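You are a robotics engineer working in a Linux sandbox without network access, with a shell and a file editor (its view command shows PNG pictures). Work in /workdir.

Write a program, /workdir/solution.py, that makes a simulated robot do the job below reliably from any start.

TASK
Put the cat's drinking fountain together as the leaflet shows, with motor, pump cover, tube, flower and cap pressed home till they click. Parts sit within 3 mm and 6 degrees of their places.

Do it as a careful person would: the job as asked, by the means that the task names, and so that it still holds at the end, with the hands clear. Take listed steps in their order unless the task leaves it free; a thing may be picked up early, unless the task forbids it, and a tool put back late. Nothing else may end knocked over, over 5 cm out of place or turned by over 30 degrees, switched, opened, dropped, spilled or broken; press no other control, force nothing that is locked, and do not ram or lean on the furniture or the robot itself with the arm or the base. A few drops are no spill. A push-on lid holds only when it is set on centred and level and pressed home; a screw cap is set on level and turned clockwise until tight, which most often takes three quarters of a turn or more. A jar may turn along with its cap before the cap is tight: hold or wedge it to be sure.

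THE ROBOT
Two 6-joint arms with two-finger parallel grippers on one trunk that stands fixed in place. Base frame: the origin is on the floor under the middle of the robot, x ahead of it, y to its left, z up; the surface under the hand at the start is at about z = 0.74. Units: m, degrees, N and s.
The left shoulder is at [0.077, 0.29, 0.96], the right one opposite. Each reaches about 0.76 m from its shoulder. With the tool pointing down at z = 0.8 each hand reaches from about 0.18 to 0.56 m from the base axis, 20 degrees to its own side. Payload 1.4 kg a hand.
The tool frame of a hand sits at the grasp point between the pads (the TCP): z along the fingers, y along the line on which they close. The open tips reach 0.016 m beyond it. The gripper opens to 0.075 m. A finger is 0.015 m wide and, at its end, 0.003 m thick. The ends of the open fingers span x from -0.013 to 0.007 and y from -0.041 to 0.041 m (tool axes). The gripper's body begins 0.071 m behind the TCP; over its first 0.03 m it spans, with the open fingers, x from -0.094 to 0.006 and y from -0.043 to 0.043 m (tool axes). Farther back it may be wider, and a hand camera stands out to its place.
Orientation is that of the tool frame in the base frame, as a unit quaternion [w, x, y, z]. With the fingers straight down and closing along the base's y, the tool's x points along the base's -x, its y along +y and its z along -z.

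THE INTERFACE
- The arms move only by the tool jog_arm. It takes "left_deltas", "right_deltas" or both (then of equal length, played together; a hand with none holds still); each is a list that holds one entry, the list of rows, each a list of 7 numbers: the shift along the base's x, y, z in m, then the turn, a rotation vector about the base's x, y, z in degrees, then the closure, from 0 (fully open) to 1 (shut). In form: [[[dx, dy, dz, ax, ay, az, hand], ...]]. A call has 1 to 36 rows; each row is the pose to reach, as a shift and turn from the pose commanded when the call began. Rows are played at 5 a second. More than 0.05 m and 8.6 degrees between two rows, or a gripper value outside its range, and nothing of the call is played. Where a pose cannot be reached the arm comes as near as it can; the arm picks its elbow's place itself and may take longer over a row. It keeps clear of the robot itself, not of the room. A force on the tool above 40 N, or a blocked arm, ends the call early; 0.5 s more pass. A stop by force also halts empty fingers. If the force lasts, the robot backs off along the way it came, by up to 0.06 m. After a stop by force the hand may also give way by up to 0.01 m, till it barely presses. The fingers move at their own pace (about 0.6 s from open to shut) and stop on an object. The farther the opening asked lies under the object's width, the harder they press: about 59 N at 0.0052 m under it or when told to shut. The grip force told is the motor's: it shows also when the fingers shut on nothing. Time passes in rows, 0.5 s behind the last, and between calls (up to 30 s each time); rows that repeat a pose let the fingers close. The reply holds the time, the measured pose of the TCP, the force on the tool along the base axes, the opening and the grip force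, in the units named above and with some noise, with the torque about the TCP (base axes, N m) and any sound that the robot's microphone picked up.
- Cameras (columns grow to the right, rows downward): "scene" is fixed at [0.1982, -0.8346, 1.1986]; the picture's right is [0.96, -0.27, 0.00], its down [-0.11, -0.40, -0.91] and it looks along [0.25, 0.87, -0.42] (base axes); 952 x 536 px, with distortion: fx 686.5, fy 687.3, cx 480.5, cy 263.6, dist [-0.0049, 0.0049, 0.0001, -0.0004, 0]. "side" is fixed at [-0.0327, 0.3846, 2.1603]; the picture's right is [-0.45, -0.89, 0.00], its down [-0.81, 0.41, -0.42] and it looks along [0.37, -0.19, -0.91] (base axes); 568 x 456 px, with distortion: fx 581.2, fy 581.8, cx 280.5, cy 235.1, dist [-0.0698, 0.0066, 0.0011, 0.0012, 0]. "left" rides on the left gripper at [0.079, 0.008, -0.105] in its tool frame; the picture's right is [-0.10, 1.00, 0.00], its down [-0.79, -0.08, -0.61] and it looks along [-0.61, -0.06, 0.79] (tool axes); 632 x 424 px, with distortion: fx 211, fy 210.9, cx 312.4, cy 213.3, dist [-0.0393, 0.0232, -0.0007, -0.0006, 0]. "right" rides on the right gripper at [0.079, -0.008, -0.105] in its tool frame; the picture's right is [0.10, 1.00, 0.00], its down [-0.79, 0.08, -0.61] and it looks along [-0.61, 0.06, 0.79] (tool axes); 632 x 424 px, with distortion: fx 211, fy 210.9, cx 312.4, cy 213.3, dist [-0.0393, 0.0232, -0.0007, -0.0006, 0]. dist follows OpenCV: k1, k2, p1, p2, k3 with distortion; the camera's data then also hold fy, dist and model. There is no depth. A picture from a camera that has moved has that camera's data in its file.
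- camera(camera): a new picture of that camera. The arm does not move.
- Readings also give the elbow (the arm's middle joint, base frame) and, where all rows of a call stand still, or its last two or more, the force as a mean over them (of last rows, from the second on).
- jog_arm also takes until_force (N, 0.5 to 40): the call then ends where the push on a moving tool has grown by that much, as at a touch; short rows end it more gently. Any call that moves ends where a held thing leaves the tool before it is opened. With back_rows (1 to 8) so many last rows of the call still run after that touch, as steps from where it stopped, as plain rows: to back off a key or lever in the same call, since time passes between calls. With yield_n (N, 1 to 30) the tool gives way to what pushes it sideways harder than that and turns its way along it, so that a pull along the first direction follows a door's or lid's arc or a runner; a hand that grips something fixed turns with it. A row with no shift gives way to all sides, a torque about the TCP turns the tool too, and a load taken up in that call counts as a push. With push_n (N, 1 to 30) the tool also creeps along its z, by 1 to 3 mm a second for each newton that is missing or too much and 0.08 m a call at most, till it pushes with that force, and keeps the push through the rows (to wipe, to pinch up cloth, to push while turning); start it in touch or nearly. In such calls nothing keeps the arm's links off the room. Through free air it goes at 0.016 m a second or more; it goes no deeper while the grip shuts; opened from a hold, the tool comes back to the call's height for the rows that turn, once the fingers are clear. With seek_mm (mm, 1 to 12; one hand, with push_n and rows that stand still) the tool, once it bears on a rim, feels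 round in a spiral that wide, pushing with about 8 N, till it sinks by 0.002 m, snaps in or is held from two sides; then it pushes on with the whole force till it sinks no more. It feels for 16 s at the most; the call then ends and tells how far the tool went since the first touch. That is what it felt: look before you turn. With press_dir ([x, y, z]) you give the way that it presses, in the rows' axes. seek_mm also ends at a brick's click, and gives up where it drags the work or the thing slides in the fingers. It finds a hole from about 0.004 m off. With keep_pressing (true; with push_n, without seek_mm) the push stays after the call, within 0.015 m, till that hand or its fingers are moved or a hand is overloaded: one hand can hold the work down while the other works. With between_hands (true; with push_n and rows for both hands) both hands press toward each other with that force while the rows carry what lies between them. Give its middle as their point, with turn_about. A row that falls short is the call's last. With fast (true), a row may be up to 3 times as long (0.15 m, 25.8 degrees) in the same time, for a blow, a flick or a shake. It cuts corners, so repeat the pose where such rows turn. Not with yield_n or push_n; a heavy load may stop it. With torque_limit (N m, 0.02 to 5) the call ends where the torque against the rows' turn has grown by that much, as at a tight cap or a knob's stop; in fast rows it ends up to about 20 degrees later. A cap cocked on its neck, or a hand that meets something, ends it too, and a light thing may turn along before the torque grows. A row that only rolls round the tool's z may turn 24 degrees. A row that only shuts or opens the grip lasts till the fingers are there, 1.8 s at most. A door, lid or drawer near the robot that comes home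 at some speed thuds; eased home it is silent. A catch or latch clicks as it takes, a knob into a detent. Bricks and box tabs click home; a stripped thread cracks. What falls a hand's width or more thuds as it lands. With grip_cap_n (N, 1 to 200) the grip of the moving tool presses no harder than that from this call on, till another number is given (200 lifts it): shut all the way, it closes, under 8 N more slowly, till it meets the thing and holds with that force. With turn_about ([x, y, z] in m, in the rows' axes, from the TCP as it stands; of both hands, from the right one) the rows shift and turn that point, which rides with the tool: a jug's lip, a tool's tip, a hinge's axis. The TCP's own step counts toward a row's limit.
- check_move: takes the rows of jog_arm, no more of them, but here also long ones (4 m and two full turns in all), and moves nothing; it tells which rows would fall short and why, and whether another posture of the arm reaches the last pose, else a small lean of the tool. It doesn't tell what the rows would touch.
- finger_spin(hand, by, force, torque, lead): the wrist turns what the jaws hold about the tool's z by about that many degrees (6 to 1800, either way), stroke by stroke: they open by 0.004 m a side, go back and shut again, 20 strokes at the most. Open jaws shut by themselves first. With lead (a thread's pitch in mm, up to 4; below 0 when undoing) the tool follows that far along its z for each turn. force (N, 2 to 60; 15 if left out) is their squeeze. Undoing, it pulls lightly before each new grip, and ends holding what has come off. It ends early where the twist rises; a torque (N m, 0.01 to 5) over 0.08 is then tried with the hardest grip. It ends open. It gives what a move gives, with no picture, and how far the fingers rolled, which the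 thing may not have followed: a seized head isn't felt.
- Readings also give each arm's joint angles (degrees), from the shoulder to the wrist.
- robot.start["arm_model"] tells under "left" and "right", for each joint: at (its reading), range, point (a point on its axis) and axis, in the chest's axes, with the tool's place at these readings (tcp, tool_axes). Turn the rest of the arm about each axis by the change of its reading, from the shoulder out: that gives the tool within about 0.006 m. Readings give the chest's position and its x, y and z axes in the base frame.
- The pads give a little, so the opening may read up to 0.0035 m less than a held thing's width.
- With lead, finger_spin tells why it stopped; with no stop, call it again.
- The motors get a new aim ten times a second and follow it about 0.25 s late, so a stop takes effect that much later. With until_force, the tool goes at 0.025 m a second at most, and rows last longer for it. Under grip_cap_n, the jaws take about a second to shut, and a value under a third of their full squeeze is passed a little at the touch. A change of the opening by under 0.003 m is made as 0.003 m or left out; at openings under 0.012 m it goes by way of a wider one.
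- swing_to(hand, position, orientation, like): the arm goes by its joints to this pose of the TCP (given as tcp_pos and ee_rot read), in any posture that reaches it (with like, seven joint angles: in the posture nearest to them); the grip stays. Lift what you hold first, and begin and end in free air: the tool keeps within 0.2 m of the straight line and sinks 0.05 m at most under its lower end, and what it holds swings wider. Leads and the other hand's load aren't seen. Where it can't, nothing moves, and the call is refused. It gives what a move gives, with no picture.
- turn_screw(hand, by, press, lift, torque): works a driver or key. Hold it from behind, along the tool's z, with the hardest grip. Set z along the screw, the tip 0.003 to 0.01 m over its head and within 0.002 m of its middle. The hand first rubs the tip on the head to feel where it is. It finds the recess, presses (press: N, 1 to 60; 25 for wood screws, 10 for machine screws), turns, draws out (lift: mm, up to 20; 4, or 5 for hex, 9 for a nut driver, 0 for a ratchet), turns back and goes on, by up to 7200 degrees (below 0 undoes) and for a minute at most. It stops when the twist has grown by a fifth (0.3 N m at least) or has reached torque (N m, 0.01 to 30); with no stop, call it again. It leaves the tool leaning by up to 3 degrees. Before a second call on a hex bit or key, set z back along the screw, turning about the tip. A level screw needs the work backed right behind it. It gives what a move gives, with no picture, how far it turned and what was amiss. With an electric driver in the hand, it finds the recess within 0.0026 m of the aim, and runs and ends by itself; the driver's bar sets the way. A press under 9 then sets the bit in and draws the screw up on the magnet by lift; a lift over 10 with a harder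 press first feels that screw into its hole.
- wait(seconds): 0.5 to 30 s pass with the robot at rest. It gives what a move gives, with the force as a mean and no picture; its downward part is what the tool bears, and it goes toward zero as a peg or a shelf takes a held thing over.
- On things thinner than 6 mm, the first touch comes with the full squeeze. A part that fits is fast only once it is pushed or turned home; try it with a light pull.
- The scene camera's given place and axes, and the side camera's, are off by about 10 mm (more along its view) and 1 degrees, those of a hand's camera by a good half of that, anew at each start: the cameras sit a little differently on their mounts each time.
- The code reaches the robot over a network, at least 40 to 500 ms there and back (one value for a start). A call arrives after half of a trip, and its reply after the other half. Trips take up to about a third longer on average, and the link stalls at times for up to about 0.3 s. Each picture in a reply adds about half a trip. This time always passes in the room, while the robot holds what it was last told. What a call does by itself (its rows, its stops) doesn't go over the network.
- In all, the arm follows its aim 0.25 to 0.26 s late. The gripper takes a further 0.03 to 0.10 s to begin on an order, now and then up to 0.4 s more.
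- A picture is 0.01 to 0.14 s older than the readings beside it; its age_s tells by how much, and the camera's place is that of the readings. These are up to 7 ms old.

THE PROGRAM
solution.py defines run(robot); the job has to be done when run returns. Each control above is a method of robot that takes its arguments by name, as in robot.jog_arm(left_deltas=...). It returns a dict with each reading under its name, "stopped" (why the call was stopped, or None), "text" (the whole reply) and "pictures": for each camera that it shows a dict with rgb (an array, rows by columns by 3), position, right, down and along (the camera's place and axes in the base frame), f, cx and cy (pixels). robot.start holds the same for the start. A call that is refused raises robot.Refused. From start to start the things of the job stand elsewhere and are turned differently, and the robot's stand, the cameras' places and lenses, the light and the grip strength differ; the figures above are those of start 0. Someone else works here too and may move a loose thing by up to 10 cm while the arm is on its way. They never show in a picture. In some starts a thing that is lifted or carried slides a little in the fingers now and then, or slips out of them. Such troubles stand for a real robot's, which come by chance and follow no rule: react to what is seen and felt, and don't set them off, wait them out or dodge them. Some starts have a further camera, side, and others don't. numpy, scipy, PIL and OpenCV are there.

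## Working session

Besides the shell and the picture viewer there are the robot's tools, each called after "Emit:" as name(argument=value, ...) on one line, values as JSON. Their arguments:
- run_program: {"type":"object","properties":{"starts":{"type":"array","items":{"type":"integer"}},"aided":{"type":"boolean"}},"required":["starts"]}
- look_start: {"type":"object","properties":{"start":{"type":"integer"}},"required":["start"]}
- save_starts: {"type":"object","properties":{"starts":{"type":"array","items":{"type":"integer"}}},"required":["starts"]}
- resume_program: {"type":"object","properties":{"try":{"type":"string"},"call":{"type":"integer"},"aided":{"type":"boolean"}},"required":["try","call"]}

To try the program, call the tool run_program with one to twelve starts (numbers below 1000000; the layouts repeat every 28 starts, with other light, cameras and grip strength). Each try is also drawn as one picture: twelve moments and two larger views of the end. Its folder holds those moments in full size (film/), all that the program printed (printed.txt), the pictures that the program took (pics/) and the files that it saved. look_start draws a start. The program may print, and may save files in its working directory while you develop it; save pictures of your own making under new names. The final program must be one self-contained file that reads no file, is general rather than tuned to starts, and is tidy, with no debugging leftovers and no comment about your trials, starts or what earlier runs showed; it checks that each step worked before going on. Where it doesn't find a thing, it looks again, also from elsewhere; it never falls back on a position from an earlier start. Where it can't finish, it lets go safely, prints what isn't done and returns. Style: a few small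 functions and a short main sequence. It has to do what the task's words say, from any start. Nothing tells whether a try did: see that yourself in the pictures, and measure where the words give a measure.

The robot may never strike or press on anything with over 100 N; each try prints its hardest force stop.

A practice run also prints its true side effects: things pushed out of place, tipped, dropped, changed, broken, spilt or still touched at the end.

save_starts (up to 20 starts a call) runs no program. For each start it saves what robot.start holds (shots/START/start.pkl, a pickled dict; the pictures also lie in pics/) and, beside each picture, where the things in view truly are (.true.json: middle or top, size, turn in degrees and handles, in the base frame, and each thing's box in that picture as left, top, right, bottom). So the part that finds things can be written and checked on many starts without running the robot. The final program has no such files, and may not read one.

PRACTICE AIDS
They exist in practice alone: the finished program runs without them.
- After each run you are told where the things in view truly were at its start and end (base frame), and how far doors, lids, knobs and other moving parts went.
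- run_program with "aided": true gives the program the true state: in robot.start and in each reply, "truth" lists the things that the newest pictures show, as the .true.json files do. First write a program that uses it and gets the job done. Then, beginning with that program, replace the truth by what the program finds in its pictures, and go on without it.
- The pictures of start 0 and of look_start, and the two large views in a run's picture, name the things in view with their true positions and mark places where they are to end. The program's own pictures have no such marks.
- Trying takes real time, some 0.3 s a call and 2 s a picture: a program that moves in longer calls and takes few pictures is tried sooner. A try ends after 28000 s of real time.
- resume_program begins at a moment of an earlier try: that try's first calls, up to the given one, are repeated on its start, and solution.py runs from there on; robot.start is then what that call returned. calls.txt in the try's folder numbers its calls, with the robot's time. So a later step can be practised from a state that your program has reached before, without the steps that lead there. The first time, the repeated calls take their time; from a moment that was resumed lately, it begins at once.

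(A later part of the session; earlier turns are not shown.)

View /workdir/v/sc0.png

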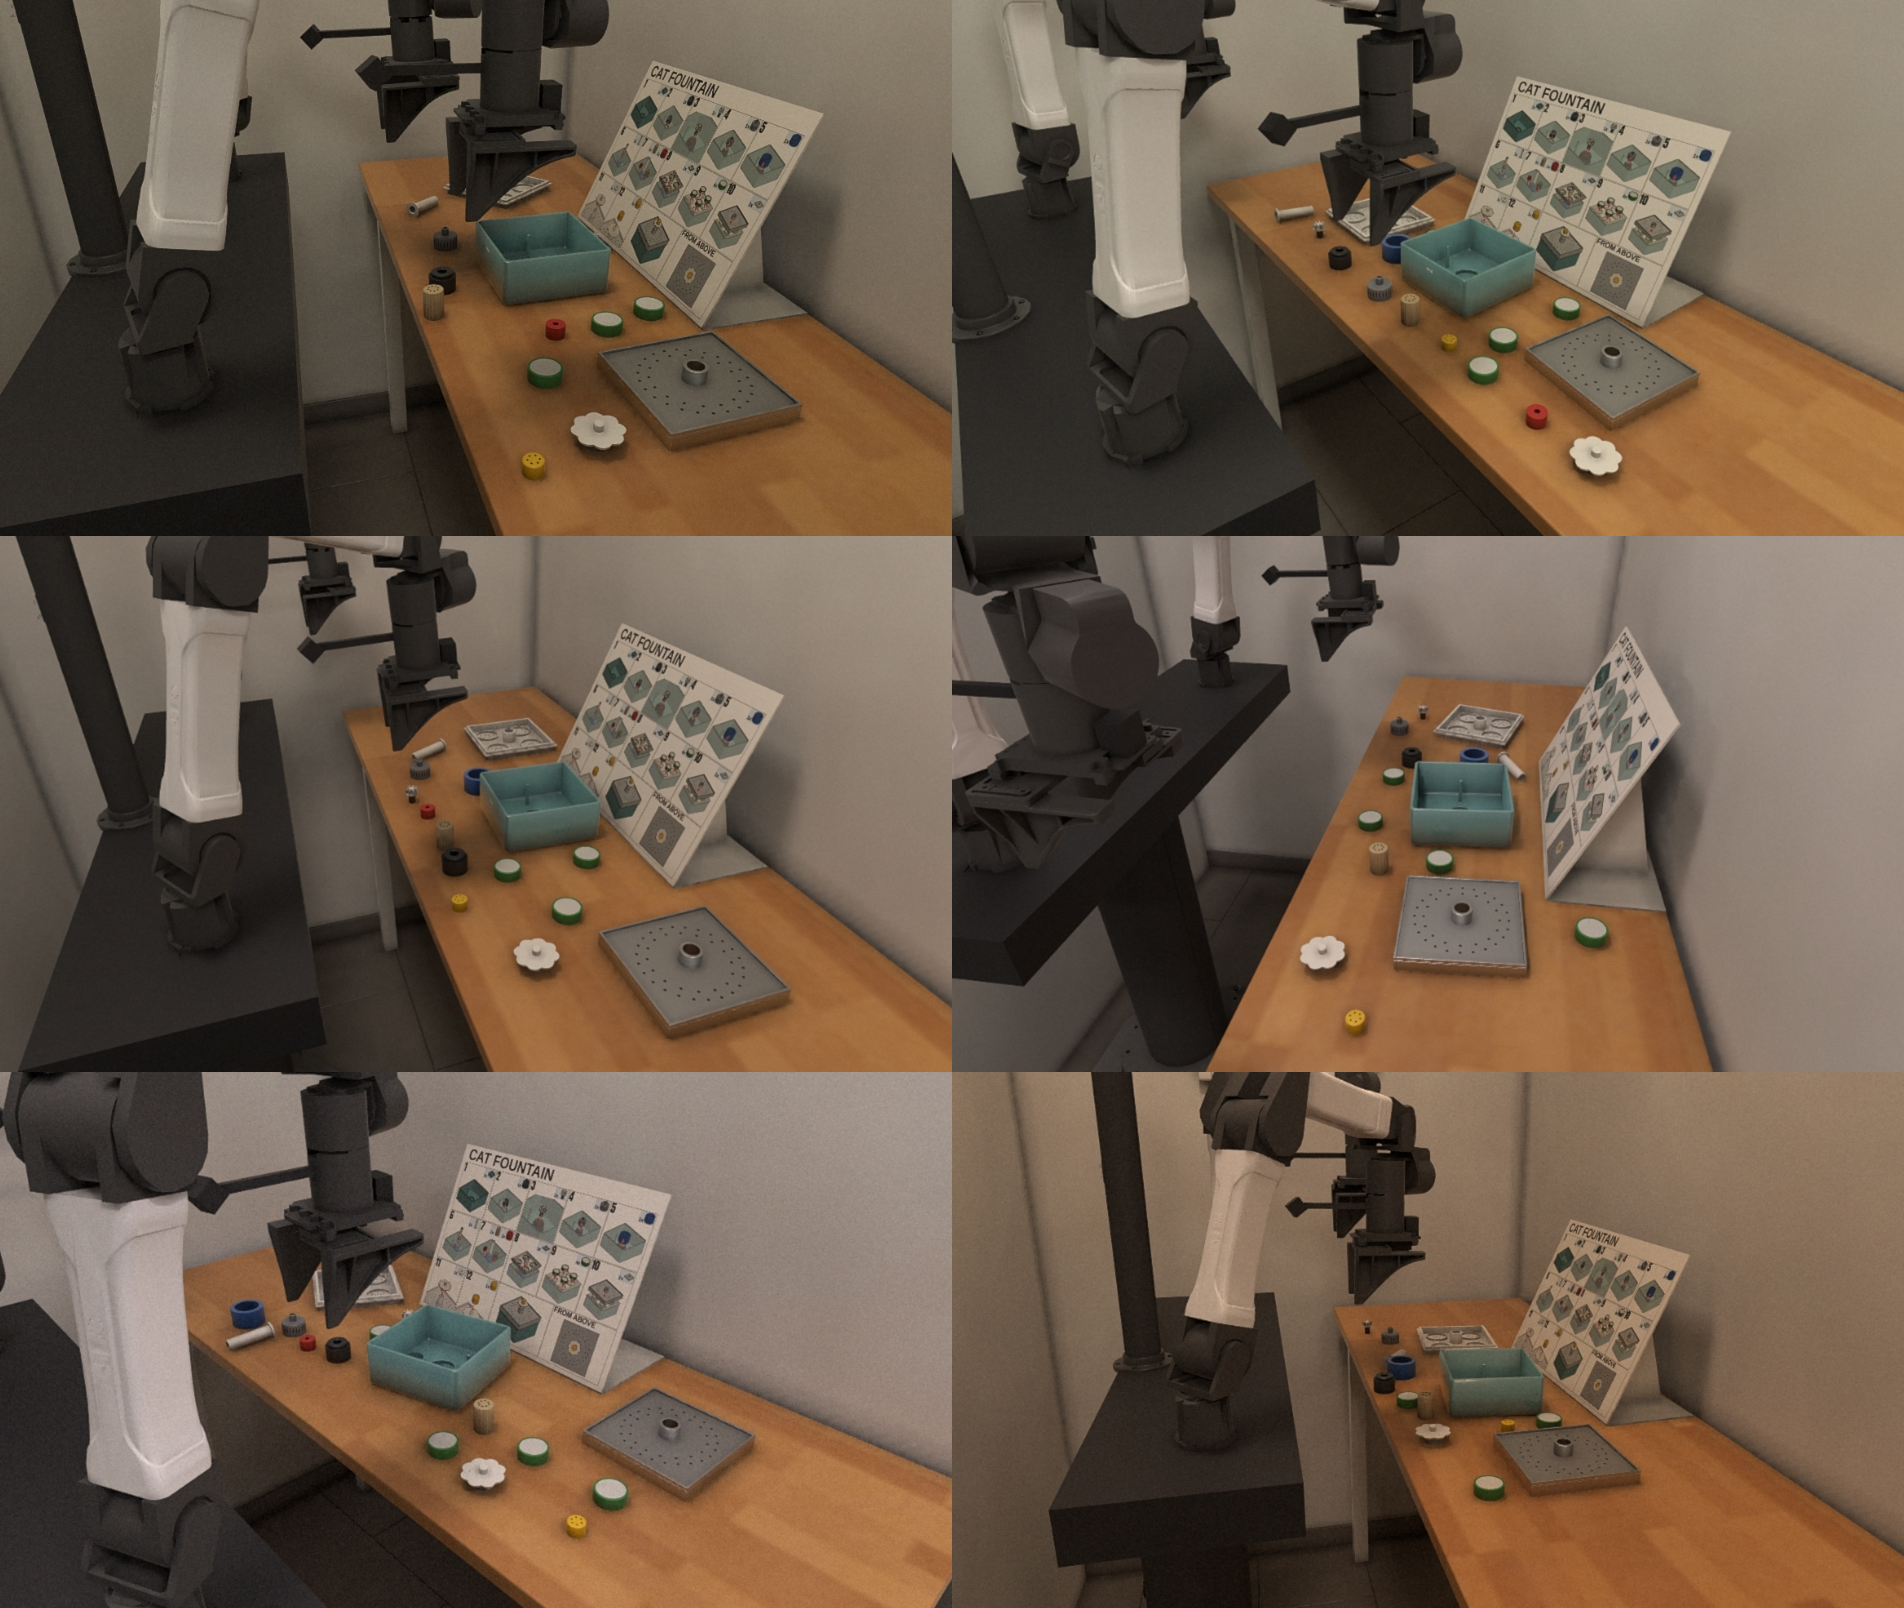

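View /workdir/v/sc6.png

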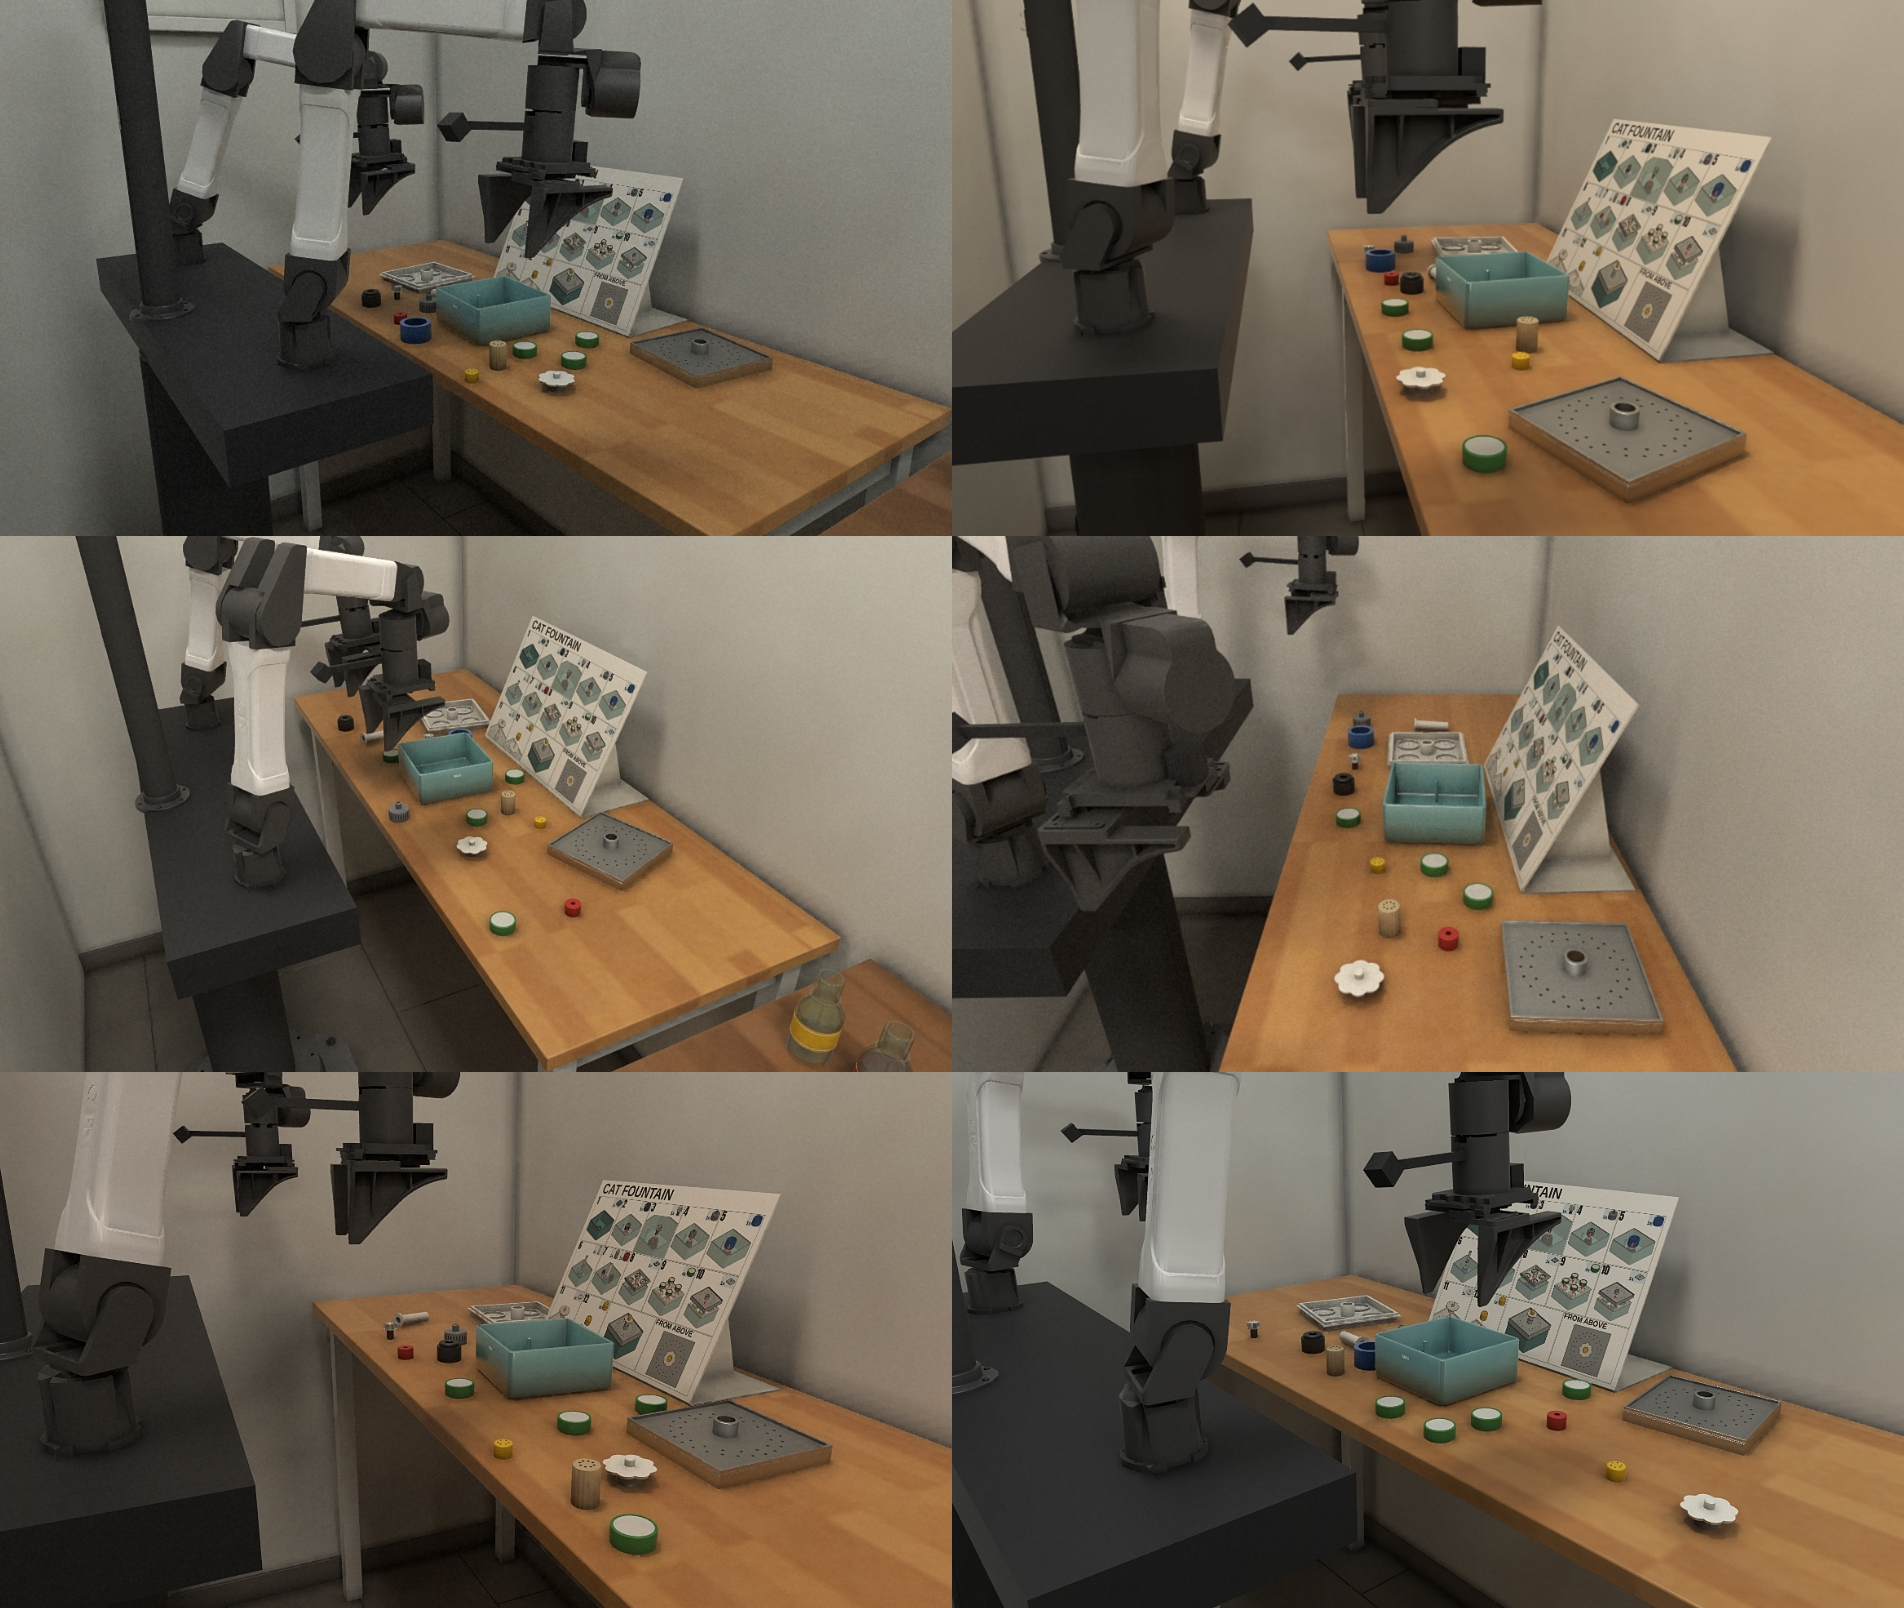

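View /workdir/v/sc12.png

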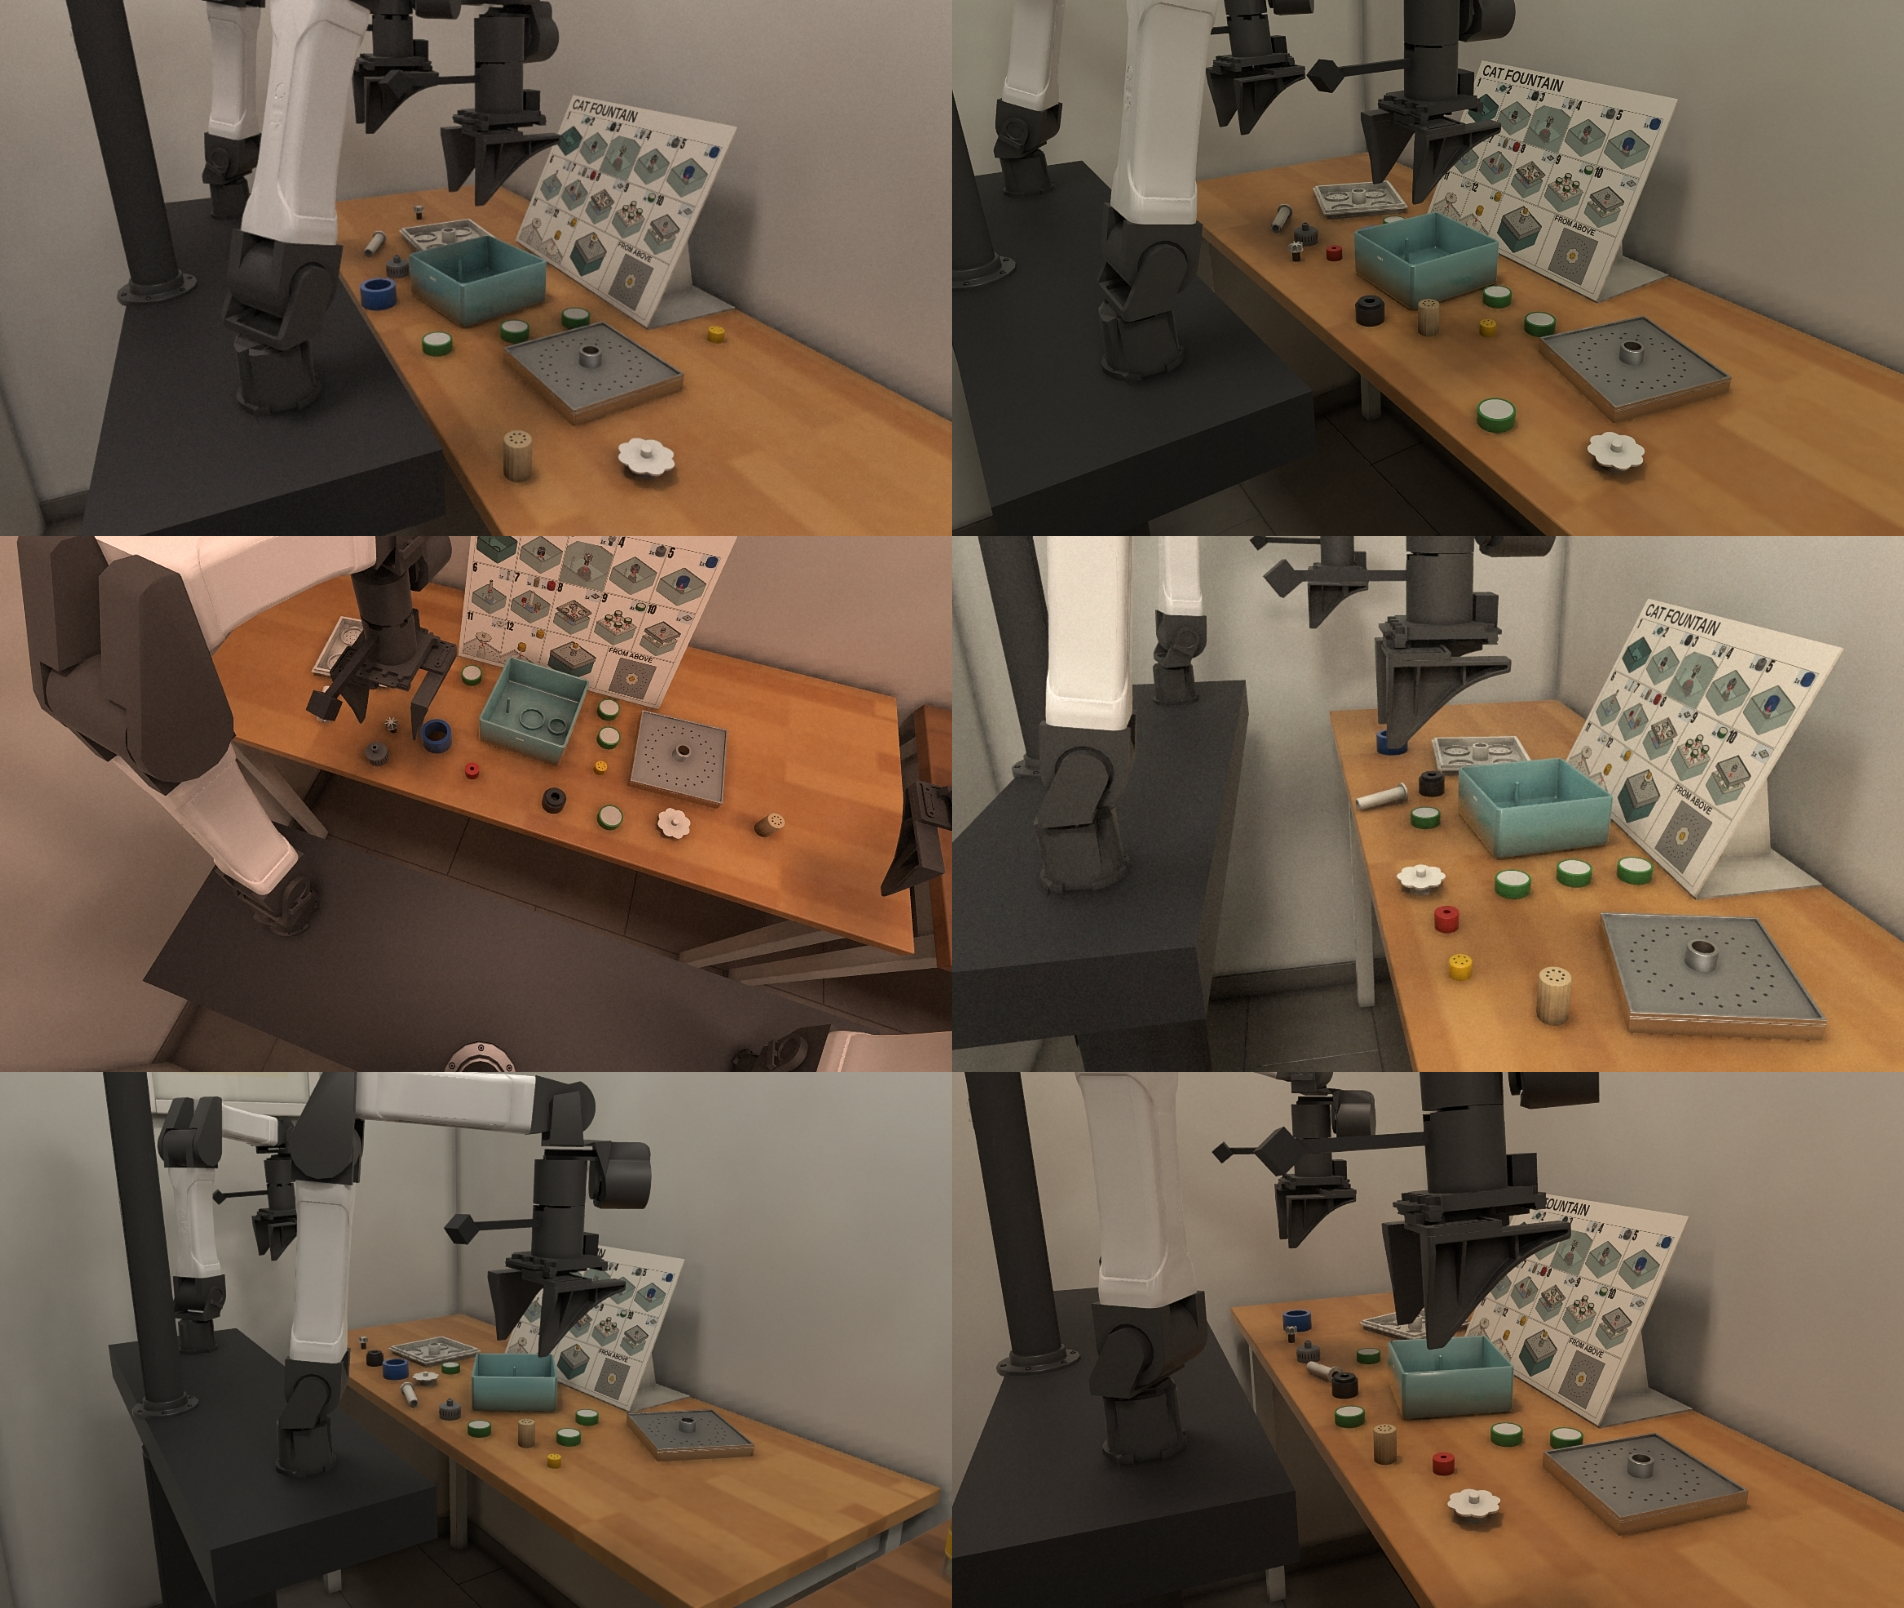

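```bash
cd /workdir; cat > ov2.py <<'E'
import json,pickle,glob,numpy as np,cv2
L={}
for i in range(28):
    th={}
    for f in glob.glob(f'shots/{i}/pics/*.true.json'):
        for t in json.load(open(f))['things']:
            th[(t['name'],tuple(t['centre']))]=t
    L[i]=list(th.values())
pickle.dump(L,open('layouts.pkl','wb'))
names=sorted({t['name'] for l in L.values() for t in l})
for n in names:
    P=np.array([t['centre'] for l in L.values() for t in l if t['name']==n])
    S={tuple(t['size']) for l in L.values() for t in l if t['name']==n}
    T={t['tilt'] for l in L.values() for t in l if t['name']==n}
    dl=np.hypot(P[:,0]-.06,P[:,1]-.3);dr=np.hypot(P[:,0]-.06,P[:,1]+.3)
    print(n,len(P),P.min(0),P.max(0),S,T,'maxreach %.2f'%np.minimum(dl,dr).max())
print([ (i,t['centre'][:2],t['yaw']) for i,l in L.items() for t in l if t['name']=='fountain basin'])
col={'fountain basin':(160,160,0),'pump rotor':(200,200,255),'pump sleeve':(255,0,0),'level float':(0,0,255),'mineral cartridge':(100,170,210),'filter holder':(200,200,200),'carbon filter':(0,160,0),'drinking dish':(120,120,120),'pump motor':(0,0,0),'pump cover':(90,90,90),'riser tube':(255,0,255),'flower spout':(230,230,230),'bubbler cap':(0,220,255)}
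ims=[]
for i,l in L.items():
    im=np.full((240,480,3),255,np.uint8); s=380
    f=lambda x,y:(int(240-y*s),int(240-(x-.25)*s))
    for t in l:
        x,y,_=t['centre'];a=np.radians(t['yaw']);c=col.get(t['name'],(0,0,0))
        if t['size'][0]>.1:
            pts=[f(x+.113*np.cos(a+k*np.pi/2+np.pi/4),y+.113*np.sin(a+k*np.pi/2+np.pi/4)) for k in range(4)]
            cv2.fillPoly(im,[np.array(pts)],c)
            cv2.line(im,f(x,y),f(x+.08*np.cos(a),y+.08*np.sin(a)),(0,0,0),1)
        elif t['name']=='riser tube':
            cv2.line(im,f(x-.038*np.sin(a),y+.038*np.cos(a)),f(x+.038*np.sin(a),y-.038*np.cos(a)),c,7)
        else: cv2.circle(im,f(x,y),int(t['size'][0]/2*s),c,-1)
    for sy in(.3,-.3): cv2.circle(im,f(.06,sy),int(.65*s),(0,0,200),1)
    cv2.putText(im,str(i),(5,20),0,.7,(0,0,0),2);cv2.rectangle(im,(0,0),(479,239),(0,0,0))
    ims.append(im)
cv2.imwrite('v/lay.png',np.vstack([np.hstack(ims[k:k+4]) for k in range(0,28,4)]))
E
python3 ov2.py
```

```text
bubbler cap 28 [ 0.34  -0.501  0.748] [0.64  0.061 0.748] {(0.022, 0.022, 0.016)} {0} maxreach 0.59
carbon filter 112 [ 0.281 -0.546  0.748] [0.78  0.294 0.748] {(0.042, 0.042, 0.017)} {0} maxreach 0.73
drinking dish 28 [ 0.433 -0.455  0.757] [ 0.739 -0.182  0.757] {(0.16, 0.16, 0.035)} {0} maxreach 0.69
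filter holder 28 [0.451 0.19  0.753] [0.761 0.501 0.753] {(0.16, 0.16, 0.027)} {0} maxreach 0.70
flower spout 28 [ 0.364 -0.575  0.753] [0.556 0.201 0.753] {(0.054, 0.054, 0.027)} {0} maxreach 0.52
fountain basin 28 [ 0.397 -0.105  0.775] [0.661 0.199 0.775] {(0.16, 0.16, 0.07)} {0} maxreach 0.67
level float 28 [ 0.373 -0.448  0.749] [0.645 0.212 0.749] {(0.026, 0.026, 0.018)} {0} maxreach 0.59
mineral cartridge 28 [ 0.267 -0.417  0.761] [0.686 0.026 0.761] {(0.028, 0.028, 0.042)} {0} maxreach 0.63
pump cover 28 [ 0.311 -0.049  0.757] [0.63  0.46  0.757] {(0.04, 0.04, 0.034)} {0} maxreach 0.61
pump motor 28 [ 0.344 -0.165  0.755] [0.555 0.41  0.755] {(0.04, 0.04, 0.03)} {0} maxreach 0.50
pump rotor 28 [ 0.335 -0.192  0.754] [0.654 0.529 0.754] {(0.023, 0.023, 0.029)} {0} maxreach 0.61
pump sleeve 28 [ 0.249 -0.041  0.756] [0.681 0.445 0.756] {(0.056, 0.056, 0.032)} {0} maxreach 0.64
riser tube 28 [0.305 0.082 0.752] [0.67  0.592 0.752] {(0.028, 0.028, 0.076)} {94} maxreach 0.61
[(0, [0.52, 0.05], -90.0), (1, [0.591, -0.098], -86.0), (2, [0.558, -0.034], -94.0), (3, [0.587, 0.04], -84.0), (4, [0.589, -0.003], 105.0), (5, [0.517, 0.021], -98.0), (6, [0.512, -0.069], -94.0), (7, [0.539, 0.021], -86.0), (8, [0.497, 0.046], -5.0), (9, [0.553, 0.016], -94.0), (10, [0.625, -0.003], -97.0), (11, [0.572, -0.105], -91.0), (12, [0.397, 0.048], -79.0), (13, [0.52, -0.1], -90.0), (14, [0.538, 0.097], -93.0), (15, [0.551, -0.039], -85.0), (16, [0.59, 0.026], -125.0), (17, [0.485, -0.021], -103.0), (18, [0.527, -0.088], -91.0), (19, [0.445, 0.089], -4.0), (20, [0.587, 0.066], -89.0), (21, [0.661, -0.005], 100.0), (22, [0.527, 0.023], -94.0), (23, [0.538, -0.067], -172.0), (24, [0.567, -0.062], -96.0), (25, [0.558, -0.045], -86.0), (26, [0.638, 0.009], 79.0), (27, [0.5, 0.199], 89.0)]
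```

View /workdir/v/lay.png

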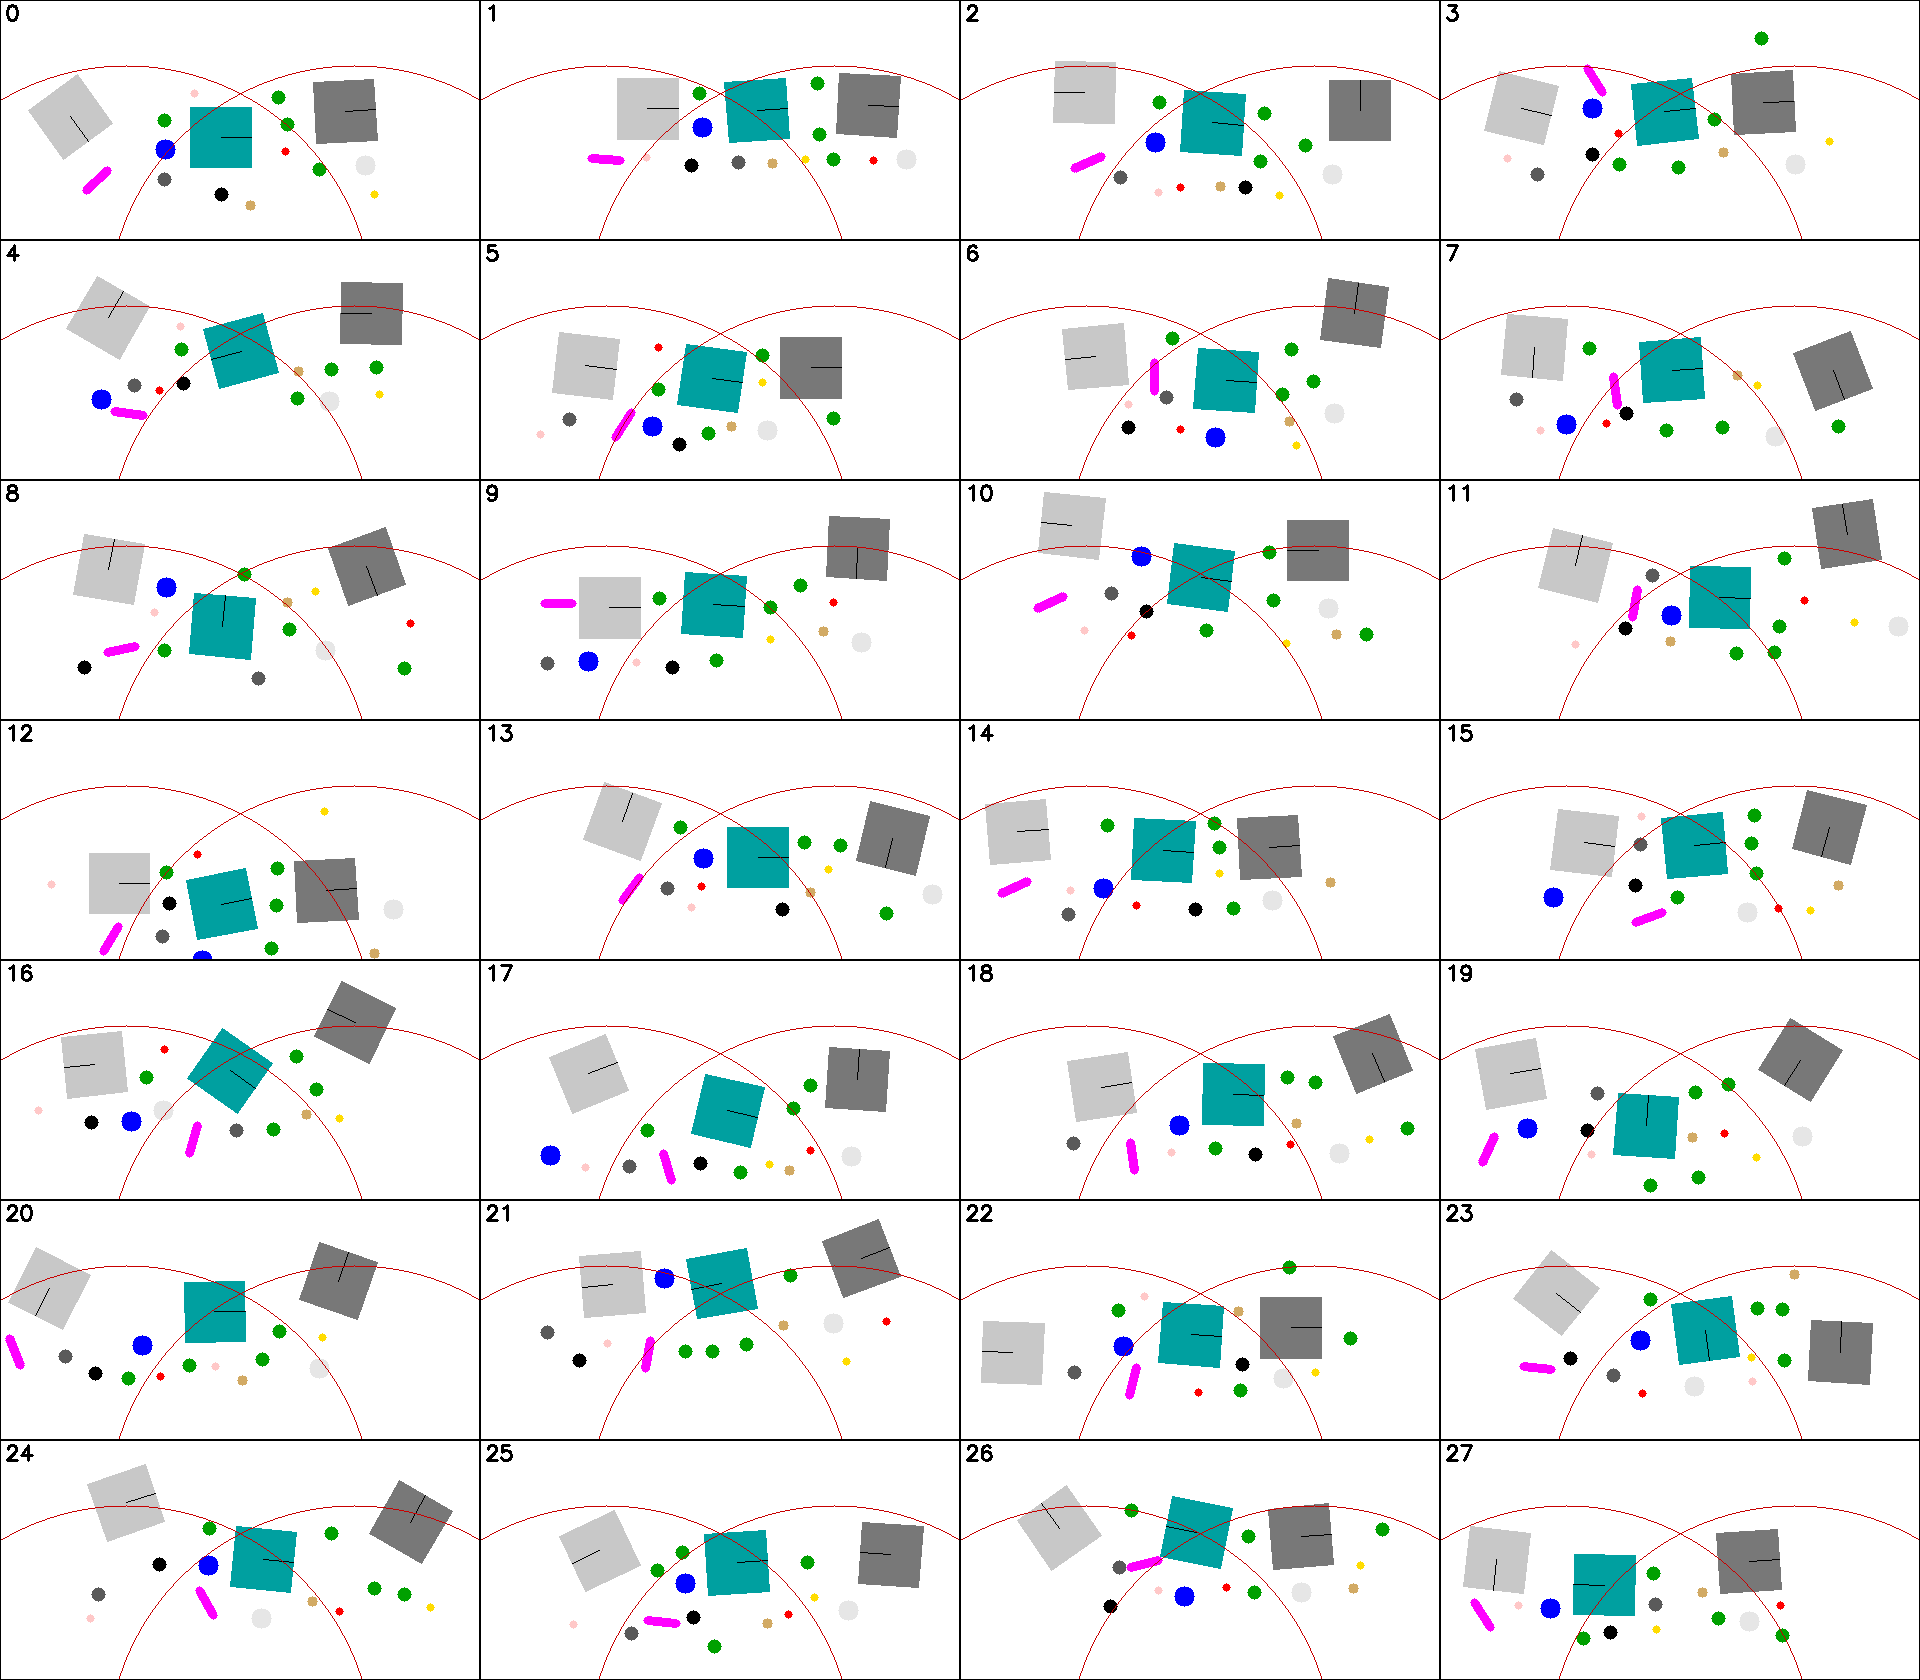

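```bash
cd /workdir; mkdir -p dev; cat > dev/kin.py <<'E'
import numpy as np
from scipy.spatial.transform import Rotation as Rot
SIDE={'left':1.0,'right':-1.0}
RANGE=np.array([[-148,173],[-88,118],[2,175],[-88,88],[2,178],[-118,118]],float)
L1,L2,BEND,L4,L6=0.264,0.2522,13.77,0.074,0.1663
def quat2R(q): return Rot.from_quat([q[1],q[2],q[3],q[0]]).as_matrix()
def R2quat(R):
    x,y,z,w=Rot.from_matrix(R).as_quat(); return [w,x,y,z]
def rx(a): return Rot.from_euler('x',a,degrees=True).as_matrix()
def ry(a): return Rot.from_euler('y',a,degrees=True).as_matrix()
def rz(a): return Rot.from_euler('z',a,degrees=True).as_matrix()
DOWN=np.diag([-1.,1,-1])
def tool(yaw,tilt,roll=0):
    return rz(yaw)@ry(-tilt)@DOWN@rz(roll)
def fk(hand,q):
    s=SIDE[hand]
    R=rz(-s*q[0]); p=np.array([.06,.3*s,.96])+R@[.02,0,0]
    p=p+R@ry(q[1])@[0,0,L1]
    p=p+R@ry(q[1]+q[2]-BEND)@[0,0,L2]
    R=R@ry(q[1]+q[2]+q[3])
    p=p+R@[0,0,L4]
    R=R@rx(-s*(q[4]-90))@rz(-s*q[5])
    return p+R@[0,0,L6],R
def ik(hand,p,R):
    s=SIDE[hand]
    w=np.asarray(p)-L6*R[:,2]-[.06,.3*s,.96]
    az=np.degrees(np.arctan2(w[1],w[0]))
    M=rz(-az)@R
    pit=np.degrees(np.arctan2(M[0,2],M[2,2]))%360
    r=np.hypot(w[0],w[1])-.02-L4*np.sin(np.radians(pit)); h=w[2]-L4*np.cos(np.radians(pit))
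    c=(r*r+h*h-L1*L1-L2*L2)/(2*L1*L2)
    if abs(c)>1: return None
    e=np.arccos(c)
    q2=np.degrees(np.arctan2(r,h)-np.arctan2(L2*np.sin(e),L1+L2*np.cos(e)))
    q3=np.degrees(e)+BEND
    N=ry(-pit)@M
    q5=90-s*np.degrees(np.arctan2(-N[1,2],N[2,2]))
    q6=-s*np.degrees(np.arctan2(-N[0,1],N[0,0]))
    return np.array([-s*az,q2,q3,pit-q2-q3,q5,q6])
def ok(q,m=2): return q is not None and bool(np.all(q>RANGE[:,0]+m) and np.all(q<RANGE[:,1]-m))
if __name__=='__main__':
    import pickle
    for i in range(0,28,4):
        s=pickle.load(open(f'/workdir/shots/{i}/start.pkl','rb'))
        for h in SIDE:
            q=np.delete(s[h+'_joint angles'],2); p,R=fk(h,q)
            print(h,q,np.round(1000*(p-s[h+'_tcp_pos']),1),np.round(Rot.from_matrix(R.T@quat2R(s[h+'_ee_rot'])).as_rotvec(degrees=True),2),np.round(ik(h,s[h+'_tcp_pos'],quat2R(s[h+'_ee_rot']))-q,2))
    for z in (.755,.78,.82,.86,.9,.95,1.0):
        o=[]
        for t in (0,10,20,30,40,50,60):
            rs=[r for r in np.arange(.1,.8,.005) if ok(ik('left',[.06+r,.3,z],tool(0,t)),1)]
            o.append('%d:%.2f-%.3f'%(t,min(rs),max(rs)) if rs else '')
        print(z,o)
E
python3 dev/kin.py
python3 -c "
import cv2
im=cv2.imread('shots/7/pics/000_scene.png')[110:370,580:830]
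cv2.imwrite('v/a.png',cv2.resize(im,None,fx=5,fy=5,interpolation=cv2.INTER_CUBIC))"
```

```text
left [31.4 16.4 87.1 76.4 89.9 31.3] [44.2  0.2 -0.1] [0.09 0.03 0.13] [ 4.23 -8.17  9.99 -1.84 -0.09  4.1 ]
right [17.6 15.5 88.3 76.  89.7 17.5] [44.   0.   0.3] [ 0.   -0.01 -0.01] [ 2.53 -9.21 11.09 -1.91  0.02  2.52]
left [-27.9   4.7  96.3  78.6  90.5 -27.7] [43.9  0.5  0.5] [ 0.17  0.12 -0.03] [-4.56 -8.16  8.37 -0.05 -0.11 -4.53]
right [26.3  8.1 87.2 84.7 89.8 26.1] [43.6  0.3 -0.3] [-0.05 -0.09  0.09] [ 4.08 -8.57  9.11 -0.65  0.    4.17]
left [33.2 19.5 82.7 78.  89.8 33. ] [43.8 -0.4 -0. ] [0.06 0.07 0.03] [ 4.15 -8.12 10.37 -2.25 -0.1   4.12]
right [27.6  9.7 95.2 74.9 89.8 27.5] [44.1  0.3  0.3] [-0.07 -0.03 -0.01] [ 4.12 -8.43  9.33 -0.98 -0.03  4.11]
left [39.2  7.6 85.1 87.  90.1 39.1] [44.1 -0.1  0.3] [-0.11  0.07  0.02] [ 5.93 -7.14  7.74 -0.47  0.06  5.91]
right [31.8 17.2 86.  76.6 89.7 31.8] [43.9 -0.3  0.1] [-0.1   0.01  0.  ] [ 4.23 -8.13 10.09 -2.03 -0.07  4.23]
left [-35.4   4.6  93.4  81.7  90.3 -35.2] [44.1 -0.1 -0.3] [-0.04 -0.04 -0.03] [-5.7  -7.59  7.64 -0.13 -0.03 -5.67]
right [-31.    4.9  90.1  84.6  90.5 -31. ] [44.   0.1  0.2] [-0.06 -0.03 -0.  ] [-5.15 -7.99  8.17 -0.21 -0.1  -5.15]
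left [13.5  9.6 95.3 75.4 89.8 13.3] [44.1 -0.4 -0.3] [-0.01  0.01 -0.08] [ 2.09 -9.3  10.08 -0.78 -0.    2.17]
right [-19.1   5.7 100.2  74.1  90.5 -18.9] [44.1  0.3 -0.1] [-0.01 -0.05  0.03] [-3.3  -8.97  9.15 -0.25 -0.03 -3.28]
left [-22.6   6.1  90.   83.6  90.5 -22.4] [43.7  0.1 -0.3] [ 0.   -0.14 -0.03] [-3.74 -8.82  9.02 -0.36 -0.09 -3.71]
right [ 9.3  4.5 92.9 82.3 89.8  9.2] [43.9 -0.3  0.1] [-0.1  -0.08 -0.01] [ 1.66 -9.46  9.44 -0.08 -0.07  1.64]
0.755 ['0:0.11-0.530', '10:0.15-0.575', '20:0.19-0.615', '30:0.23-0.655', '40:0.27-0.690', '50:0.30-0.715', '60:0.38-0.735']
0.78 ['0:0.10-0.530', '10:0.14-0.570', '20:0.18-0.615', '30:0.23-0.655', '40:0.27-0.690', '50:0.29-0.715', '60:0.36-0.740']
0.82 ['0:0.10-0.525', '10:0.10-0.565', '20:0.13-0.610', '30:0.20-0.650', '40:0.26-0.685', '50:0.30-0.720', '60:0.32-0.740']
0.86 ['0:0.10-0.510', '10:0.10-0.555', '20:0.10-0.600', '30:0.12-0.640', '40:0.21-0.680', '50:0.28-0.715', '60:0.32-0.740']
0.9 ['0:0.10-0.495', '10:0.10-0.545', '20:0.10-0.590', '30:0.10-0.630', '40:0.14-0.675', '50:0.18-0.710', '60:0.30-0.740']
0.95 ['0:0.10-0.455', '10:0.10-0.520', '20:0.10-0.570', '30:0.10-0.615', '40:0.11-0.660', '50:0.16-0.695', '60:0.20-0.730']
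1.0 ['0:0.15-0.390', '10:0.12-0.480', '20:0.10-0.540', '30:0.10-0.590', '40:0.11-0.635', '50:0.13-0.680', '60:0.17-0.715']
```

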